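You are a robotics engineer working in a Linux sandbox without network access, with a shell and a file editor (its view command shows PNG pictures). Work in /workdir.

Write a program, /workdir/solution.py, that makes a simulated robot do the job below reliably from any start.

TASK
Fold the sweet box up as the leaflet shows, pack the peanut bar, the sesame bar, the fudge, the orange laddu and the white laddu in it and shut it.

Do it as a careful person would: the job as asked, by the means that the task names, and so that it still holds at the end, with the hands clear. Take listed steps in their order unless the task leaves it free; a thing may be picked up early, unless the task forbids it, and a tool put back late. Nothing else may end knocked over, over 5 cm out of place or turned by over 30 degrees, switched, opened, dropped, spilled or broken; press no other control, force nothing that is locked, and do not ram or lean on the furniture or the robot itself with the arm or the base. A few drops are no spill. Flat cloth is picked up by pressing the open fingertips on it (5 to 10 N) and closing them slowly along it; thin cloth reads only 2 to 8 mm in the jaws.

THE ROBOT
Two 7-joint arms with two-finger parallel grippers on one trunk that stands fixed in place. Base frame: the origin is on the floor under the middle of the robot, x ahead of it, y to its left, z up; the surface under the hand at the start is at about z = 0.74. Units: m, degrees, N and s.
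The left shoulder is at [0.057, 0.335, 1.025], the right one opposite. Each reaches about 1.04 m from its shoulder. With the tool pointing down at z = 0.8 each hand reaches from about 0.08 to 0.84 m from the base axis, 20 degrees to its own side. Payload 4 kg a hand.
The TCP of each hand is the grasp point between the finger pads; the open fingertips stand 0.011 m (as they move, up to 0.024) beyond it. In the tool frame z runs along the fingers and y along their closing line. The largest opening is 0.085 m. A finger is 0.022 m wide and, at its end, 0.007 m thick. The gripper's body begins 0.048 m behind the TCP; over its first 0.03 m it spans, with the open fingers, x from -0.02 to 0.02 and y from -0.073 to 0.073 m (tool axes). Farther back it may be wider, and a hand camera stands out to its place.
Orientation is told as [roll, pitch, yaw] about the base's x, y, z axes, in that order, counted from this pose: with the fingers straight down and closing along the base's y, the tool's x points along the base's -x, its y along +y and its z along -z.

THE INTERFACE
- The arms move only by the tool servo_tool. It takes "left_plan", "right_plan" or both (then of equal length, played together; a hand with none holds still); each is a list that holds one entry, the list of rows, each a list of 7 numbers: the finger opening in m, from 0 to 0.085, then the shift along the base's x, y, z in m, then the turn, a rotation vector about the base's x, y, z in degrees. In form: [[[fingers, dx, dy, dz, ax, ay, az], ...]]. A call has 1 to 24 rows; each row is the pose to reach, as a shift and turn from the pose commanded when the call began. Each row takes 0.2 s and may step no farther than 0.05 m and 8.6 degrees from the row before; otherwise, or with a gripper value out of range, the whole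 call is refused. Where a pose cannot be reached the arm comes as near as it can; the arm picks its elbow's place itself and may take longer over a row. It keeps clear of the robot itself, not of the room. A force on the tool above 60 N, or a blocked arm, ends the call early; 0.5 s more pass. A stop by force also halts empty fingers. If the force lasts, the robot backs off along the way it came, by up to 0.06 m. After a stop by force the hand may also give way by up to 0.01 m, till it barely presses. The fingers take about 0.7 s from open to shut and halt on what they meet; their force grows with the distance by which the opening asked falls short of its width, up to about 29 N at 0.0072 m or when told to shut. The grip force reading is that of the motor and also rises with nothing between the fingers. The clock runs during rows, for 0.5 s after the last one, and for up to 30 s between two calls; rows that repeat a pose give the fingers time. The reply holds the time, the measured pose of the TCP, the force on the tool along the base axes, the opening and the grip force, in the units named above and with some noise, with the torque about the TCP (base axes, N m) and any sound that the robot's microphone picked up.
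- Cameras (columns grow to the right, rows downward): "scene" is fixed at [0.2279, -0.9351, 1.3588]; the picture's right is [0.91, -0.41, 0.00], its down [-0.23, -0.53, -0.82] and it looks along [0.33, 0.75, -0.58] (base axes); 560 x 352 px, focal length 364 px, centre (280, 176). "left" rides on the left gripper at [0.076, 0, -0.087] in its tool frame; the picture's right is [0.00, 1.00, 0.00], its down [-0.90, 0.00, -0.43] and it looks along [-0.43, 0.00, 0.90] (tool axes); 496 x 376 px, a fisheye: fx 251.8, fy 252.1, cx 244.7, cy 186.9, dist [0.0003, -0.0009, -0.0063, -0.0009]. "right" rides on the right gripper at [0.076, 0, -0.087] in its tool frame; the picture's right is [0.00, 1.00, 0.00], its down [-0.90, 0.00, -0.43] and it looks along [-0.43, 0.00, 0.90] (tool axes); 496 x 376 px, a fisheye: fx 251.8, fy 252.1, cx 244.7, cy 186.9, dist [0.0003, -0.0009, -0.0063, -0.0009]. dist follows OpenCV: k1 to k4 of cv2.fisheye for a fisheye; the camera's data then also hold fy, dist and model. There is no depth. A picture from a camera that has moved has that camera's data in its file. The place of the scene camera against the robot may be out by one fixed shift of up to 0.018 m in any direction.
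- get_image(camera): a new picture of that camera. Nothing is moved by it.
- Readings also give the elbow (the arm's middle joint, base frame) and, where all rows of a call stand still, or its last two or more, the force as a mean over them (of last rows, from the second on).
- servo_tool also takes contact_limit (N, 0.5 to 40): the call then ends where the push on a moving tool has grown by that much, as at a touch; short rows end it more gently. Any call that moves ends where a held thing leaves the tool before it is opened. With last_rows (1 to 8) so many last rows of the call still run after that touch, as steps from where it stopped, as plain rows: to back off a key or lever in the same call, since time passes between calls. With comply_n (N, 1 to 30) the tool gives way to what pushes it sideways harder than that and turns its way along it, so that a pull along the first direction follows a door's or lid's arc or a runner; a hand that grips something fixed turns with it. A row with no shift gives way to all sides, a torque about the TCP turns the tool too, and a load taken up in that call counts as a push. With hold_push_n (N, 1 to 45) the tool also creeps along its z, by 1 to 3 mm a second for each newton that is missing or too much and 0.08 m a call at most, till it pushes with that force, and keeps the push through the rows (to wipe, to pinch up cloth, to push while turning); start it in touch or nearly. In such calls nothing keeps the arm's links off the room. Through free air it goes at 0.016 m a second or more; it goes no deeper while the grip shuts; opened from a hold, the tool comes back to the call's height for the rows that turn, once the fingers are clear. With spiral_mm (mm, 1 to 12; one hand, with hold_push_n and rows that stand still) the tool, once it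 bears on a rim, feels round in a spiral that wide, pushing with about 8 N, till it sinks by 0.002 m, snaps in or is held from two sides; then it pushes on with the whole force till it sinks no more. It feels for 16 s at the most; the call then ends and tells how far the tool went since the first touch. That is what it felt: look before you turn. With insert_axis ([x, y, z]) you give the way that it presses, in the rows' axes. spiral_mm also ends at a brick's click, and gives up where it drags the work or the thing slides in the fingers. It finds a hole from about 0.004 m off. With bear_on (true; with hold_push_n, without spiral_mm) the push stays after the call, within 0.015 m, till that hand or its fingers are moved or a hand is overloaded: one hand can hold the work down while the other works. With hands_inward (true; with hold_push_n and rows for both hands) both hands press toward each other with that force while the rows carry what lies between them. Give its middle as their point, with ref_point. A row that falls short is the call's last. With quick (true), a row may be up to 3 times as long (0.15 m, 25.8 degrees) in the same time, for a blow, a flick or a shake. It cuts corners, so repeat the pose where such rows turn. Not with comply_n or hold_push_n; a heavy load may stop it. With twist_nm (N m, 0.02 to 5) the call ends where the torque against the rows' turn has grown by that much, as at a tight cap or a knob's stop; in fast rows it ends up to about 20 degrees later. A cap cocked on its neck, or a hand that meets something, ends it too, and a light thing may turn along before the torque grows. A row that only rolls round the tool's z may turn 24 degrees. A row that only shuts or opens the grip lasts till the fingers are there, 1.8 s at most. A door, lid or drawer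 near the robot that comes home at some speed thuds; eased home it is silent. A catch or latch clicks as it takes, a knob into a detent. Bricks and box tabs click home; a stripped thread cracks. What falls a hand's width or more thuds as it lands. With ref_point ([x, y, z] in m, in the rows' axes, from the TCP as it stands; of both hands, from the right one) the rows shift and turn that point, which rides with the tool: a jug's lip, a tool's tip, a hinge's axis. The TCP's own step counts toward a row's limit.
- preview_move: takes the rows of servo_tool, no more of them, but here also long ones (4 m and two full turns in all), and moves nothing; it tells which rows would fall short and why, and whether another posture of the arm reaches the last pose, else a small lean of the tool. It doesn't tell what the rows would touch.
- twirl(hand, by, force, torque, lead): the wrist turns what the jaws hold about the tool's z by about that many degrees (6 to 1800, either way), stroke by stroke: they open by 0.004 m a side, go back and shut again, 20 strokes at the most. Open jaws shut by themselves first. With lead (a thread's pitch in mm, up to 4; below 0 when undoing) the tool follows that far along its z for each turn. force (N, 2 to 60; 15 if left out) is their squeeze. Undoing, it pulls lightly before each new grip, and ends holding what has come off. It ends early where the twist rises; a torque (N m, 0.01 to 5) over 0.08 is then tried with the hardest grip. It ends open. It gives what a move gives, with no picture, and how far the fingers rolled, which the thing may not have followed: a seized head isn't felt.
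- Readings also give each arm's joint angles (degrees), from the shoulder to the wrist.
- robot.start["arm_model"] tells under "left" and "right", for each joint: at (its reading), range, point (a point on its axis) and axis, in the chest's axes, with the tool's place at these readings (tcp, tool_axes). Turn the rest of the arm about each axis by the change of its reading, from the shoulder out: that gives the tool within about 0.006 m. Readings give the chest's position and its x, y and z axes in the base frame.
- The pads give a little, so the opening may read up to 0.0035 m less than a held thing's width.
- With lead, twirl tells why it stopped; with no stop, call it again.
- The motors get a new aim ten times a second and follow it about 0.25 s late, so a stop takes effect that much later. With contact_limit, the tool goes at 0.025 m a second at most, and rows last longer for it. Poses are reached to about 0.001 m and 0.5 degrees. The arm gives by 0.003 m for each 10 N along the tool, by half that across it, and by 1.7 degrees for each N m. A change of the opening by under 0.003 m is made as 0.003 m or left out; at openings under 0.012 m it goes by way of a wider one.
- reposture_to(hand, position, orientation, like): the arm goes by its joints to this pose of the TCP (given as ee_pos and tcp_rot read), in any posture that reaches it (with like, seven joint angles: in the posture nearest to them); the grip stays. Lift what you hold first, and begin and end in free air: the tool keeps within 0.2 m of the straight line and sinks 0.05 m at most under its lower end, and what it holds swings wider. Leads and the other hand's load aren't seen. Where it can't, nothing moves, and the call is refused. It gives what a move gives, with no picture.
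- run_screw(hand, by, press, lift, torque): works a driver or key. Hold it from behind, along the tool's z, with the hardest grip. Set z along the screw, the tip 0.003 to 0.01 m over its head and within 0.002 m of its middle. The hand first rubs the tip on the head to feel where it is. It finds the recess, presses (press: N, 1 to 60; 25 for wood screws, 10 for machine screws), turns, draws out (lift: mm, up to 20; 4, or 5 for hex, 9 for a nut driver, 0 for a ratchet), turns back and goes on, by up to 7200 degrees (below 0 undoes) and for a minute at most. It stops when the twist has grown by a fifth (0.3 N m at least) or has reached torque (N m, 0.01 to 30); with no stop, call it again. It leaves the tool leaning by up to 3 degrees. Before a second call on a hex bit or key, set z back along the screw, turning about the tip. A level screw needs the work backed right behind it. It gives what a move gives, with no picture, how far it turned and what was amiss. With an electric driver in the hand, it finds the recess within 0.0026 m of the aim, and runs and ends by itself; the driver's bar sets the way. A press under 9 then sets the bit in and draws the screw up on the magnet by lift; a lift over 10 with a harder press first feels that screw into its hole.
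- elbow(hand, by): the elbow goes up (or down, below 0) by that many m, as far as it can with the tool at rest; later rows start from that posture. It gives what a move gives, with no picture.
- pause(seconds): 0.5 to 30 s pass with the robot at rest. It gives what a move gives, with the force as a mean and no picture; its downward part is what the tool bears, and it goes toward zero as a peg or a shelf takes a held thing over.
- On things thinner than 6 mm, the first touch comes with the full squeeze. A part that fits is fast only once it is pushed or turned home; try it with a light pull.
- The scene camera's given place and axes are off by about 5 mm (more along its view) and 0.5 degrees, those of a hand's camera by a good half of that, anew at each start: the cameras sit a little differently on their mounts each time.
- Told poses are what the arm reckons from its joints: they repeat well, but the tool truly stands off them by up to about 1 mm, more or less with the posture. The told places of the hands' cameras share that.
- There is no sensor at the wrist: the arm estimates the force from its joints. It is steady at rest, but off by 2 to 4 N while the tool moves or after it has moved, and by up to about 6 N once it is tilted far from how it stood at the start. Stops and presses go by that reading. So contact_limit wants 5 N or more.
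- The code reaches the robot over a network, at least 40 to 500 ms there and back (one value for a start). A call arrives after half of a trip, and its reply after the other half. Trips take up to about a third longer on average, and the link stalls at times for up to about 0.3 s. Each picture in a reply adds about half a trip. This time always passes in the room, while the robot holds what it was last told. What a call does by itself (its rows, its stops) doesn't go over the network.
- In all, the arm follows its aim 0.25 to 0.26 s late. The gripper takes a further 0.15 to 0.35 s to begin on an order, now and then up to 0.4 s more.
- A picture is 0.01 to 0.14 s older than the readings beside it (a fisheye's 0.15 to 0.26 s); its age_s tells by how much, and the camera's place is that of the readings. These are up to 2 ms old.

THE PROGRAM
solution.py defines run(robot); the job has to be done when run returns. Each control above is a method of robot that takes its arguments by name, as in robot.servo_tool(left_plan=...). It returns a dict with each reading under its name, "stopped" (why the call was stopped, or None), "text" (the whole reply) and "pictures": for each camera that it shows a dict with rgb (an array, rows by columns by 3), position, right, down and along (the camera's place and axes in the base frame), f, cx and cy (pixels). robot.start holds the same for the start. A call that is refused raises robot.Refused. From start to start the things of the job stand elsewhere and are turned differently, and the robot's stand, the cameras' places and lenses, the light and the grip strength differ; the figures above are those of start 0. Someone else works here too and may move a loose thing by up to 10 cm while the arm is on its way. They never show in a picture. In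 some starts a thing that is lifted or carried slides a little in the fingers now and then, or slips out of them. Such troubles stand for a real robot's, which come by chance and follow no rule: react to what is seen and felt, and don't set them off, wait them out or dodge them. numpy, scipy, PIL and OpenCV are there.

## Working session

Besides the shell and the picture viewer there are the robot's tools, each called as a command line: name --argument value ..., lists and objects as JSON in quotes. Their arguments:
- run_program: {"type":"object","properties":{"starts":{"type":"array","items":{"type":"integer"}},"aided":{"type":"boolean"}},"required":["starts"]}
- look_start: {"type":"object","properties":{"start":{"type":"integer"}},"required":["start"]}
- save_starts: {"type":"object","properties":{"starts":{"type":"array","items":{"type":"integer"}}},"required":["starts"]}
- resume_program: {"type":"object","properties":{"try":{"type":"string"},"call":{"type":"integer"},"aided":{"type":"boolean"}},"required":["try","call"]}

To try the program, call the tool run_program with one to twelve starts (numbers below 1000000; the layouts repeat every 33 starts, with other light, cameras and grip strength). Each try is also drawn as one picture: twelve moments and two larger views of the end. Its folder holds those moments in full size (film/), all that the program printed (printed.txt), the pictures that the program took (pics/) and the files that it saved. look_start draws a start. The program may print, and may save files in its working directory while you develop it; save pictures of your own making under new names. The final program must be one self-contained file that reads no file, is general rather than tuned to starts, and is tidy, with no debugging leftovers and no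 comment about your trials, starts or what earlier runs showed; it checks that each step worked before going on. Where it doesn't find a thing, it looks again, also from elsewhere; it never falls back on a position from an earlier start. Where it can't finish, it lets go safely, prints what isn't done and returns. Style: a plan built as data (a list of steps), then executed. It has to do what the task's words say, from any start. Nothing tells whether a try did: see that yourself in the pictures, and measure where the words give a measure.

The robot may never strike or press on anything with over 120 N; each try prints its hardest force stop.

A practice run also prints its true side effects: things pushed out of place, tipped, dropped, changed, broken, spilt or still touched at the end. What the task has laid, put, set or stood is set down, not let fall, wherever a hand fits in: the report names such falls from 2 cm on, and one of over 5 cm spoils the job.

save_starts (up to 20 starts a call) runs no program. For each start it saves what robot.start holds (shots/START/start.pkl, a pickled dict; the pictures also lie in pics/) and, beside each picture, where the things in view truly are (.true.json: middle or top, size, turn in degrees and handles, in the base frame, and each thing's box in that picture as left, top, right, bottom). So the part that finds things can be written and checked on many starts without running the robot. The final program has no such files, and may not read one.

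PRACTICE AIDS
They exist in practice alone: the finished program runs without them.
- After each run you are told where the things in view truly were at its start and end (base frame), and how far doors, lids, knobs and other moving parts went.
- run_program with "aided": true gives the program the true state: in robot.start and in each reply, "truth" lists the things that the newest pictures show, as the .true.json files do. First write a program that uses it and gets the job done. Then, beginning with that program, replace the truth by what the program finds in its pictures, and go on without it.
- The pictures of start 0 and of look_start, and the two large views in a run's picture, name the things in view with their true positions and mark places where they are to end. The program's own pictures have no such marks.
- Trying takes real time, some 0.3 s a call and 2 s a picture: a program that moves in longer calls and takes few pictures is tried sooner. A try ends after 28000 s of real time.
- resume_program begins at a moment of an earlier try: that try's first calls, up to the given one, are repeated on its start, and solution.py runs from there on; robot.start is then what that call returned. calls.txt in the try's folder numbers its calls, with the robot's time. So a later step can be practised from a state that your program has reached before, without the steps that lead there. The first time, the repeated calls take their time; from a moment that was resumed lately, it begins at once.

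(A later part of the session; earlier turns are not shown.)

```bash
cd /workdir && wc -l src/*.py
```

```text
  234 src/a_arms.py
  348 src/b_box.py
  156 src/c_sweets.py
  160 src/d_paths.py
  104 src/dev.py
  318 src/e_job.py
  383 src/f_pack.py
 1703 total
```

```bash
cd /workdir && cat src/e_job.py
```

```text
# ----------------------------------------------------------------- the job

TRAVEL_Z = 90
MAP_XS, MAP_YS = np.arange(250.0, 950.0, 4), np.arange(-650.0, 520.0, 4)


class Bench:
    """The hands and eyes at the table: moving, looking and holding the box down."""

    def __init__(self, robot):
        self.robot = robot
        self.arms = Arms(robot)
        self.box = Box()
        self.gain = {}
        self.errors = {hand: np.zeros(8) for hand in HANDS}
        self.holding = None
        self.table_edge = None
        self.work_place = None
        self.locked = False

    def move(self, step=42, **paths):
        """Moves the hands through poses of the table frame."""
        stopped = self.arms.move(paths, step)
        require(not stopped, f"a move was stopped: {stopped}")

    def go(self, step=42, **paths):
        """Moves the hands through poses of the box frame."""
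        self.move(step, **{hand: [self.box.to_table(q) for q in path] for hand, path in paths.items()})

    def travel(self, height=TRAVEL_Z, **goals):
        """Takes the hands up, across and down to poses of the table frame, round each other if need be."""
        if self.holding and self.holding.hand in goals:
            self.holding = None
        aim = self.arms.aim
        enough = min(25, gap_between(**aim), gap_between(**{**aim, **goals})) - 3
        routes = []
        for aside in (0, 60, 120, 200):
            paths = {}
            for hand, goal in goals.items():
                up, down = (at_height(q, max(q[2], height)) for q in (aim[hand], goal))
                detour = [shifted(q, y=aside * np.sign(SHOULDER[hand][1])) for q in (up, down) if aside]
                paths[hand] = [up, *detour, down, goal]
            routes.append((min(gap_between(**{**aim, **row}) for row in self.arms.rows(paths, 20)), paths))
            if routes[-1][0] >= enough:
                break
        self.move(**max(routes, key=lambda route: route[0])[1])

    def over(self, height=TRAVEL_Z, **goals):
        """Takes the hands up, across and down to poses of the box frame."""
        self.travel(height, **{hand: self.box.to_table(q) for hand, q in goals.items()})

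    def eased(self, hand, q, bend):
        """A pose of the box frame, with only so much of its lean as leaves the wrist bent so far."""
        poses = [pose(*q[:4], q[4:6] * share, q[6]) for share in sweep(1, 0, 0.04)]
        return next((q for q in poses if wrist_bend(hand, self.box.to_table(q)) > bend), poses[-1])

    def tip(self, hand):
        return self.box.from_table(self.arms.measured(hand))

    def felt(self, hand):
        force = self.arms.force(hand)
        return np.r_[turned(force[:2], -self.box.place[2]), force[2]]

    def picture(self, hand):
        return self.robot.get_image(camera=hand)["pictures"][hand]

    def view(self, hand):
        return View(hand, self.picture(hand), self.gain[hand], self.errors[hand])

    def look(self, *hands, unknown=None):
        """Measures the box anew; `unknown` gives the ranges of the creases that may have changed."""
        box = self.box.seen_in([self.view(hand) for hand in hands], unknown or {})
        require(box.match > 0.42, "the box isn't where it was")
        self.box = box

    def look_around(self):
        """Looks for the box where it was and all over the table. Returns whether it is found."""
        views = [self.view(hand) for hand in HANDS]
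        unknown = {name: (0, 96) for name, angle in self.box.angle.items()
                   if angle and "ear" not in name.split() and not (self.locked and name in HELD_BY_TABS)}
        box = max((start.seen_in(views, unknown) for start in (self.box, self.box.sought_in(views, 60))),
                  key=lambda box: box.match)
        if box.match > 0.5:
            self.box = box
        return self.box is box

    def find_box(self):
        """Looks for the box from above, and from other places if it isn't seen."""
        x, y = min(self.box.place[0], 600), self.box.place[1]
        for height, aside in ((290, 0), (290, 70), (380, -70)):
            self.travel(left=eye_over(x - 40, max(y + 130, -100) + aside, height, 180),
                        right=eye_over(x - 40, min(y - 170, -200) + aside, height, -180))
            if self.look_around():
                return
        raise Trouble("the box isn't to be seen")

    def hold(self, hold, **others):
        """Presses the box down with one hand; the other one goes to its pose meanwhile."""
        hand = hold.hand
        if self.holding is hold:
            self.over(**others)
        else:
            touch = self.eased(hand, hold.pose, 16)
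            self.over(**{hand: shifted(touch, z=9)}, **others)
            self.go(8, **{hand: [shifted(touch, z=-hold.force / 1.5)]})
        for _ in range(2):
            excess = self.arms.force(hand) - (0, 0, hold.force)
            if np.linalg.norm(excess) < 3.5:
                break
            aim, tip = self.arms.aim[hand], self.arms.measured(hand)
            give = aim[:3] + np.clip(excess / 1.6, -12, 12) - tip[:3]
            give *= min(1, MOST_GIVE / np.linalg.norm(give))
            self.move(5, **{hand: [np.r_[tip[:3] + give, aim[3:]]]})
        require(self.arms.force(hand)[2] > 12 and self.tip(hand)[2] < hold.pose[2] + 5, "the box isn't held down")
        self.holding = hold

    def let_go(self):
        """Opens the fingers, widely where card springs up between them, and draws both hands up and away."""
        self.holding = None
        here = {hand: self.arms.measured(hand) for hand in HANDS}
        loose = {hand: shifted(q, opening=min(q[6] + (16 if self.locked or q[6] < 2 else 60), OPEN))
                 for hand, q in here.items()}
        self.arms.move({hand: [q] * 4 + [shifted(q, *(-80 * tool_axes(q)[:, 2] * (q[2] < 260)))]
                        for hand, q in loose.items()}, 15)


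class Folder(Bench):
    """The steps that fold and shut the box."""

    def prise(self, name):
        """Starts the fold of a flat panel: one hand tips the box up and backs it, the other takes the rim."""
        edge, out = EDGES[name], PANELS[name].out
        hand, helper, stroke = edge.hand, edge.hold.hand, edge.prop.stroke
        prop = edge.prop._replace(pose=self.eased(helper, edge.prop.pose, 22 + 2 * edge.prop.tilt))

        def pads(spots):
            return [pad_at(name, np.array([edge.length - inward, z]), lean, stroke.opening) for inward, z, lean in spots]

        def pinch(share, push=0, opening=0):
            q = on_wall(prop, self.box.angle[prop.wall] - share * prop.tilt, opening)
            return shifted(q, *(push * out), share * prop.lift)

        loose = pinch(0, opening=40)
        self.over(**{hand: pads(stroke.wait)[0], helper: shifted(loose, z=60)})
        self.look(*HANDS)
        self.go(25, **{helper: [loose] * 2 + [pinch(0)] * 3})
        require(1 < self.tip(helper)[6] < 12, f"the {prop.wall} isn't between the fingers")
        if prop.lift < 0:
            self.box.place = np.array([self.table_edge + 52, self.box.place[1], 0])
        self.go(18, **{helper: [pinch(0), pinch(1)], hand: pads(stroke.wait)})
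        self.go(20, **{hand: pads(stroke.enter)})
        self.box.angle[name] = 20.0
        self.go(16, **{hand: pads(stroke.bend), helper: [pinch(1, 9), pinch(1, 9), pinch(0, 9)]})
        self.go(16, **{hand: pads(stroke.leave), helper: [pinch(0)]})
        self.box.place = np.array([self.work_place[0], self.box.place[1], 0])
        self.go(18, **{helper: [pinch(0)] * 2 + [loose] * 4 + [shifted(loose, z=60)] * 2, hand: pads(stroke.leave[-1:])})
        self.look(*HANDS, unknown={name: (0, 60)})

    def fold_up(self, name, fold):
        """Turns a panel up to this angle with the other hand holding the box, and lets it spring back."""
        edge, out = EDGES[name], PANELS[name].out
        if edge.prop and edge.length * sin(self.box.angle[name]) < 8:
            self.prise(name)
        hand, above = edge.hand, pad_at(name, np.array([edge.length + 12, 70]), 4)
        self.hold(edge.hold, **{hand: above})
        self.look(*HANDS)
        if edge.length * sin(self.box.angle[name]) < 6:
            rim = self.box.to_table(pad_at(name, np.array([edge.length, 0]), 0, 0))
            require(rim[0] < self.table_edge - 17, f"the finger doesn't get under the {name}")
        path = [pad_behind(name, a) for a in sweep(min(self.box.angle[name] - 3, 70), 90, 15)]
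        self.go(25, **{hand: [shifted(path[0], *(26 * out), z) for z in (50, 0)]})
        self.go(edge.length / 2, **{hand: [path[0]] + path})
        if fold > 90:
            self.box.angle[name] = 85.0
            self.look(*HANDS, unknown={name: (-21, 96)})
            require(self.box.angle[name] > 45, f"the {name} slipped off the finger")
            self.go(edge.length / 5, **{hand: [pad_behind(name, a) for a in sweep(90, fold, 11)]})
        goal, onward, extra = pad_behind(name, fold), np.r_[-out * sin(fold), cos(fold)], 0
        for _ in range(3 if fold > 150 else 0):
            short = (goal - self.tip(hand))[:3] @ onward
            if short < 2 or extra >= MOST_GIVE:
                break
            extra = min(extra + 2 * short, MOST_GIVE)
            self.go(6, **{hand: [shifted(goal, *(extra * onward))]})
        back = [pad_behind(name, a) for a in sweep(fold, rest_angle(fold) - 15, 20)]
        self.go(16, **{hand: back + [shifted(back[-1], *(12 * out), 10)]})
        self.go(**{hand: [shifted(back[-1], *(12 * out), 55)] * 2})
        self.box.angle[name] = rest_angle(fold)

    def raise_panel(self, name, fold, least):
        """Folds a panel so far over that it stays up at `least` degrees."""
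        for extra in (0, 6):
            self.fold_up(name, fold + extra)
            self.look(*HANDS, unknown={name: (0, 105), **{ear: (-66, 30) for ear in family(name)[1:]}})
            if self.box.angle[name] >= least:
                return
        raise Trouble(f"the {name} doesn't stay up")

    def turn_ear(self, name, hold, yaw, lean, fold, least):
        """Sweeps an ear inward, so far that it stays at `least` degrees."""
        hand = "left" if hold.hand == "right" else "right"
        path = [behind_ear(name, a, yaw, lean) for a in sweep(-60, fold, 15)]
        self.hold(hold, **{hand: at_height(path[0], TRAVEL_Z)})
        self.look(*HANDS)
        self.go(25, **{hand: [at_height(path[0], 70), path[0]]})
        self.go(14, **{hand: path[1:]})
        back = [behind_ear(name, a, yaw, lean) for a in sweep(fold, rest_angle(fold) - 20, 25)]
        self.go(25, **{hand: back[1:] + [at_height(back[-1], TRAVEL_Z)] * 2})
        self.box.angle[name] = rest_angle(fold)
        self.look(*HANDS, unknown={name: (-66, 105)})
        require(self.box.angle[name] >= least, f"the {name} doesn't stay in")

    def raise_front(self):
        self.prise("front wall")
        require(self.box.angle["front wall"] > 25, "the front wall stays flat")

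    def roll_over(self):
        """Stands the front wall up and rolls the inner wall over the ears, which get time to slip out of its way."""
        half_rolled = self.box.angle["wall top"] + self.box.angle["inner wall"] > 45
        if half_rolled:
            path = [shifted(backing_front(54, 71, 42), y=short) for short in (50, 35, -5)]
        else:
            path = [rolling(a, 0) for a in sweep(max(self.box.angle["front wall"] - 14, 18), 90, 10)]
        self.hold(RIGHT_ON_FLOOR, left=shifted(path[0], y=25, z=50))
        self.look(*HANDS)
        self.go(20, left=[shifted(path[0], y=12)] + path)
        if not half_rolled:
            self.go(7, left=[rolling(90, a) for a in sweep(0, 90, 15)] + [rolling(90, 90)] * 3)
        self.box.angle.update({"front wall": 48.0, "wall top": 35.0, "inner wall": 55.0})
        self.go(4, left=[backing_front(56, 42, 22)] + [backing_front(56, 23, 15)] * 5
                + [backing_front(64, 15, 5)] * 3 + [backing_front(75, 16, 0)] * 2)

    def roll_in(self):
        """Rolls the inner wall over, squeezes it to its slots and presses it down until both tabs have clicked."""
        on_top = pose(-72, 92, 55, -90, (-8, -14))
        if self.box.angle["front wall"] < 75:
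            self.arms.clicks = 0
            self.roll_over()
            self.over(right=shifted(on_top, z=14))
            self.go(6, right=[shifted(on_top, z=-20)] * 4 + [shifted(on_top, z=10)])
        else:
            self.over(left=astride_front(88, 60, 44), right=shifted(on_top, z=14))
            self.go(12, left=[astride_front(88, 12, 44)])
        self.go(3, left=[astride_front(*squeeze) for squeeze in ((85, 11, 26), (88, 12, 18), (91, 13, 10))])
        for z in (14, 17, 20):
            self.go(3, left=[astride_front(93.5, z, 0)] * 6)
            if self.tip("left")[6] < 10.2:
                break
        require(7.5 < self.tip("left")[6] < 11, "the inner wall didn't reach its slots")
        for deeper, opening in ((8, 0), (15, 0), (15, 13), (22, 13), (8, 0), (22, 0)):
            if self.arms.clicks < 2:
                self.go(6, left=[astride_front(93.5, 7, opening)], right=[shifted(on_top, z=-deeper)] * 4)
        self.over(right=pose(-30, -60, 110, -45, (7, -10)))
        self.go(25, left=[astride_front(93.5, 14, 32)] * 4 + [astride_front(93.5, TRAVEL_Z, 32)])
        self.box.angle.update(HELD_BY_TABS)
        self.look(*HANDS, unknown={"front wall": (30, 93)})
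        require(self.arms.clicks and self.box.angle["front wall"] > 75, "the tabs don't hold")
        self.locked = True

    def raise_back(self):
        """Takes the flap and swings the back wall upright, so that it stays off the table."""
        self.hold(LEFT_IN_TRAY, right=on_flap(0, 55, -60, 45))
        self.look(*HANDS, unknown={"back wall": (0, 45), "flap": (15, 90)})
        back, flap = max(self.box.angle["back wall"], 0), self.box.angle["flap"] + 6
        self.go(25, right=[on_flap(back, flap, -30, 40), on_flap(back, flap, 17, 40)] + [on_flap(back, flap, 18, 0)] * 3)
        require(1.5 < self.tip("right")[6] < 6, "the flap isn't between the fingers")
        self.go(25, right=[on_flap(a, np.interp(a, (0, 90), (flap, 42)), 18, 0) for a in sweep(back, 96, 6)])
        self.go(25, right=[on_flap(a, 45, 18, 0) for a in sweep(90, 42, 6)])
        self.go(right=[on_flap(42, 45, 18, 45)] * 4 + [on_flap(42, 45, -30, 45)] * 2)
        self.box.angle["back wall"] = 24.0
        self.look(*HANDS, unknown={"back wall": (0, 60), "lid": (-12, 30), "flap": (15, 90)})
        require(self.lid_slope() > 15, "the back wall has sunk back to the table")

    def lid_slope(self):
        """How steeply the open lid's end stands over the back wall's foot."""
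        y, z = along_lid(self.box.angle["back wall"], self.box.angle["lid"], LID_LENGTH)
        return np.degrees(np.arctan2(z, -WALL_Y - y))

    def gape(self):
        return 180 - self.box.angle["back wall"] - self.box.angle["lid"]

    def shut_lid(self):
        """Swings the lid over against the left hand as a stop, tucks the flap in and presses it home."""
        stop = self.eased("left", pose(0, 107, 38, 90, (0, 45), 60), 13)
        self.over(200, right=pose(0, -420, 200, -180, (0, -25)))
        self.over(left=shifted(stop, y=20, z=40))
        self.look(*HANDS, unknown={"back wall": (0, 60), "lid": (-12, 30)})
        slope = self.lid_slope()
        under = behind_lid(slope, 0, 165, 60, gap=16)
        self.go(left=[shifted(stop, y=10), stop], right=[shifted(under, y=-70, z=20), under])
        self.go(25, right=[behind_lid(a, 0, np.interp(a, (40, 90), (165, 140)), np.interp(a, (40, 90), (60, 55)),
                                      gap=np.interp(a, (slope, slope + 20), (10, 0))) for a in sweep(slope, 90, 6)]
                + [behind_lid(90, a, 140, 55) for a in (8, 16, 24, 30)])
        self.go(12, right=[behind_lid(90, 30 + 10 * k, 140 - 55 * k, 55, min(1, 1.5 * k) * OPEN)
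                           for k in sweep(0.1, 1, 0.1)] + [astride_lid(45)] * 2)
        self.box.angle.update({"back wall": 90.0, "lid": 43.0})
        self.look("left")
        self.go(10, right=[astride_lid(gape) for gape in sweep(45, 24, 5)])
        self.go(left=[pose(0, 160, 70, 90, (0, 40), 40), before_flap(160, 105), before_flap(135, 105)])
        self.box.angle["lid"] = 65.0
        self.look("left", unknown={"lid": (45, 90), "flap": (15, 90)})
        self.go(8, left=[before_flap(116, 103), before_flap(103, 88), before_flap(91, 74, 5)])
        self.go(6, left=[before_flap(84, 58.5, 12)], right=[astride_lid(19)])
        self.go(6, right=[astride_lid(gape) for gape in (15, 12, 9)])
        self.go(10, left=[before_flap(115, 59, 12), before_flap(125, 105), before_flap(125, 105)])
        self.box.angle.update({"lid": 82.0, "flap": 95.0})
        self.look("left", unknown={"lid": (60, 93), "flap": (15, 99)})
        require(self.box.angle["flap"] > 75 and self.gape() < 13, "the flap isn't inside")
        self.go(left=[before_flap(72, 100)], right=[astride_lid(7)])
        stopped = self.arms.move({"left": [self.box.to_table(before_flap(72, 51))]}, 8, contact_limit=14)
        require(not stopped, "the lid doesn't go down")
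        self.go(20, left=[before_flap(72, 100)], right=[shifted(astride_lid(7), y=-30, z=45)])
        self.over(left=eye_over(0, 130, 230, 180), right=eye_over(30, -190, 230, -180, 12))
        self.box.angle.update({"lid": 90.0, "flap": 90.0})
        self.look(*HANDS, unknown={"lid": (45, 93)})
        require(self.gape() < 4, "the lid has come up again")
```

```bash
cd /workdir && cat src/d_paths.py
```

```text
# ---------------------------------------------- hand poses, in the box frame

# A hand that presses the box to the table while the other one folds.
Hold = namedtuple("Hold", "hand pose force")
LEFT_ON_FLOOR = Hold("left", pose(0, 72, 9, 80, (6, 34)), 22)
LEFT_IN_TRAY = Hold("left", pose(0, 45, 9, 90, (0, 35)), 22)
RIGHT_ON_FLOOR = Hold("right", pose(0, -60, 6, -45, (11, -11)), 24)
LEFT_ON_LID = Hold("left", pose(10, -180, 9, 120, (-18, 32)), 24)

# How the outer finger's tip waits, gets under a rim, bends the panel and leaves: (inward of the rim, height, lean).
# A short panel is bent against the inner finger, which presses the card behind the crease down.
# A long one rides up on the shut fingers as on a ramp, so that it doesn't buckle at its other creases.
Stroke = namedtuple("Stroke", "opening wait enter bend leave")
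SHORT = Stroke(OPEN, [(-14, 80, 8)], [(-10, 3, 12), (-10, 3, 12), (6, 3, 12)],
               [(16, 3, 12), (16, 3, 12), (17, 1, -1), (20, 13, -8)],
               [(4, 10, 4), (-12, 12, 10), (-12, 70, 4)])
LONG = Stroke(0, [(-20, 85, 50)], [(-18, 14, 50), (-18, 14, 50), (18, 14, 50)],
              [(18, 14, 50)] * 3 + [(31, 32, 50), (43, 47, 50), (59, 57, 50), (77, 62, 50), (87, 63, 50)],
              [(40, 45, 50), (-10, 50, 50), (-10, 95, 40)])

# The other hand pinches a wall and tips the box by it, so that the rim comes off the table.
# It tilts or lifts the wall, or (lift below 0) lowers it beyond the table's edge, like a seesaw.
Prop = namedtuple("Prop", "wall pose tilt lift stroke")

# A panel's rim, `length` from its crease, where a hand takes it `offset` along the crease.
# One without a prop hangs over the table's edge, and the wrist sways aside to keep off the trunk.
Edge = namedtuple("Edge", "hand length offset yaw hold prop sway", defaults=[None, 0])
EDGES = {
    "near side": Edge("right", 51.2, -14, -270, LEFT_ON_FLOOR, sway=28),
    "far side": Edge("right", 51.2, -16, -270, LEFT_ON_FLOOR,
                     Prop("near side", pose(-SIDE_X, -32, 30, 90, (0, 32)), 10, -9, SHORT)),
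    "front wall": Edge("left", 105.9, 72, 90, RIGHT_ON_FLOOR,
                       Prop("far side", pose(SIDE_X, 10, 25, -270, (0, -20)), -6, 40, LONG)),
    "near wing": Edge("right", 41.2, -270, -270, LEFT_ON_LID, sway=-30),
    "far wing": Edge("right", 41.2, -258, -270, LEFT_ON_LID,
                     Prop("near wing", pose(-86.8, -258, 20, 90, (0, 35)), 10, -9, SHORT)),
    "flap": Edge("right", 42.0, -54, -180, LEFT_ON_LID,
                 Prop("near wing", pose(-86.8, -205, 16, 90, (0, 40)), 0, 21, SHORT)),
}


def rest_angle(fold):
    """Where a crease springs back to."""
    return 0.54 * (fold - 9.5)


def on_wall(prop, angle, opening):
    """The fingers are on both faces of a wall that is folded to this angle."""
    _, hinge, out, _ = PANELS[prop.wall]
    turn, pivot = rotation(np.array([out[1], -out[0], 0]) * (angle - 90)), np.array([*hinge, CARD / 2])
    yaw, lean = attitude(turn @ tool_axes(prop.pose) @ TOOL_DOWN, prop.pose[3])
    return pose(*(pivot + turn @ (prop.pose[:3] - pivot)), yaw, lean, opening)


def pad_at(name, tip, lean, opening=OPEN, sway=0):
    """The outer finger's pad ends at `tip`: so far out from the crease, and so high."""
    panel, edge = PANELS[name], EDGES[name]
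    out, z = tip - opening / 2 * heading(-lean)
    spot = panel.hinge + out * panel.out + edge.offset * np.abs(panel.out[::-1])
    turn = rotation((*turned(lean * panel.out, 90), 0)) @ rotation((-sway, 0, 0)) @ rotation((0, 0, edge.yaw))
    return pose(*spot, z, *attitude(turn, edge.yaw), opening)


def pad_behind(name, angle):
    """The pad pushes against the rim and the outer face of a panel."""
    edge = EDGES[name]
    rim = edge.length * heading(angle) + CARD / 2 * (heading(angle - 90) + (0, 1))
    if edge.prop:
        lean, push = np.interp(angle, (60, 90), (11, 0)), np.interp(angle, (0, 15, 45, 90), (10, 15, 14, 3))
        depth = min(np.interp(angle, (30, 60, 90, 100), (14, 24, 22, 9)), rim[1] - 1.5 if angle < 90 else 99)
    else:
        lean, push = np.interp(angle, (35, 90), (26, 0)), np.interp(angle, (0, 20, 90), (3, 8, 3))
        depth = np.interp(angle, (0, 90, 100), (26, 22, 9))
    tip = rim - depth * heading(max(angle, 90 - lean)) - (push * (angle <= 90), 0)
    return pad_at(name, tip, lean, np.interp(angle, (40, 90), (OPEN, 36)), edge.sway * lean / 26)


def behind_ear(name, angle, yaw, lean):
    """The shut fingers stand against the outer face of an ear of an upright side."""
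    sx, sy = PANELS[PANELS[name].parent].out[0], PANELS[name].out[1]
    axes = tool_axes(pose(0, 0, 0, yaw, lean))
    normal = np.array([sx * cos(angle), sy * sin(angle), 0])
    half = np.abs(normal @ axes[:, :2]) @ (FINGER_HALF_WIDTH, FINGER_THICKNESS) + CARD / 2
    touch = np.array([sx * (SIDE_X + 0.5 - 40 * sin(angle)), sy * (EAR_Y + 40 * cos(angle)), 36])
    return pose(*(touch + half * normal + 10 * axes[:, 2]), yaw, lean)


def astride_front(y, z, opening, lean=0):
    return pose(18, y, z, 180, (0, lean), opening)


def rolling(front, roll):
    """The inner fingertip pushes the inner wall over, until that lies level.

    The hand leans along the push, because a fingertip that is pushed from behind curls in.
    """
    slope = front + roll
    crease = (WALL_Y, CARD / 2) + WALL_HEIGHT * heading(front) + 6.7 * heading(front + roll / 2)
    touch = crease + np.interp(roll, (60, 90), (38, 32.5)) * heading(slope) + CARD / 2 * heading(slope - 90)
    lean, opening = np.interp(slope, (160, 180), (35, 25)), np.interp(slope, (50, 80), (0, 62))
    finger = opening / 2 + (FINGER_THICKNESS if slope + lean < 180 else 0)
    return astride_front(*(touch + finger * heading(-lean)), opening, lean)


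def backing_front(y, z, lean):
    """The outer fingertip backs the front wall, and the inner one is at (y, z)."""
    opening = (WALL_Y + 2 - y) / cos(lean)
    return astride_front(*((y, z) + opening / 2 * heading(-lean)), opening, lean)


def along_lid(back, lid, distance):
    """(y, z) of the point of the lid at this distance from its crease."""
    return np.array([-WALL_Y, CARD / 2]) + WALL_HEIGHT * heading(180 - back) + distance * heading(180 - back - lid)


def on_flap(back, flap, depth, opening):
    """The fingers reach so deep over the flap's rim."""
    tip = along_lid(back, 0, LID_LENGTH) + (FLAP_LENGTH - depth) * heading(180 - back - flap)
    return pose(0, *tip, -180, (0, back + flap - 90), opening)


def behind_lid(back, lid, distance, lean, opening=0, gap=0):
    """The upper finger's tip touches the lid's outer face."""
    touch = along_lid(back, lid, distance) + (CARD / 2 + gap) * heading(270 - back - lid)
    finger = opening / 2 + (FINGER_THICKNESS if back + lid + lean < 180 else 0)
    return pose(0, *(touch - finger * heading(lean)), -180, (0, -lean), opening)


def astride_lid(gape):
    """One finger backs the back wall, the other keeps the lid down to this gape."""
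    lean = gape + np.degrees(np.arcsin((17.4 * cos(gape) - 1.5 * sin(gape) - 1.5) / OPEN))
    return pose(0, *((-WALL_Y - CARD / 2, 35) + OPEN / 2 * heading(lean)), -180, (0, -lean), OPEN)


def before_flap(y, z, lean=0):
    return pose(0, y, z, 90, (0, lean), 30)


def eye_over(x, y, z, yaw, tilt=25):
    """The open hand has its camera at this point; at a tilt of 25 it looks straight down."""
    q = pose(0, 0, 0, yaw, tilt * heading(yaw), OPEN)
    return shifted(q, *((x, y, z) - tcp_of(q) - tool_axes(q) @ (76, 0, -87)))


def hand_points(q):
    """Points on the fingers, their links and the camera."""
    half = q[6] / 2
    profile = [(11, half + out, back) for out in (0, 7) for back in (0, 12, 24, 37)]
    profile += [(14, half + 16, 41), (14, half + 25, 45), (14, 45 + 0.66 * half, 50), (38, 45, 85)]
    points = [(x * across, side * y, -back) for x, y, back in profile for across in (-1, 0, 1) for side in (-1, 1)]
    points += [(92, y, -92) for y in (-45, -22, 0, 22, 45)]
    return np.array(points) @ tool_axes(q).T + q[:3]


def room_around(q, obstacles):
    """How near the hand passes by the obstacles' top points as it comes straight down to this pose."""
    apart = hand_points(q)[:, None] - obstacles[np.linalg.norm(obstacles[:, :2] - q[:2], axis=1) < 160]
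    return np.min(np.linalg.norm(apart[..., :2], axis=2)[apart[..., 2] < 2], initial=99)
```

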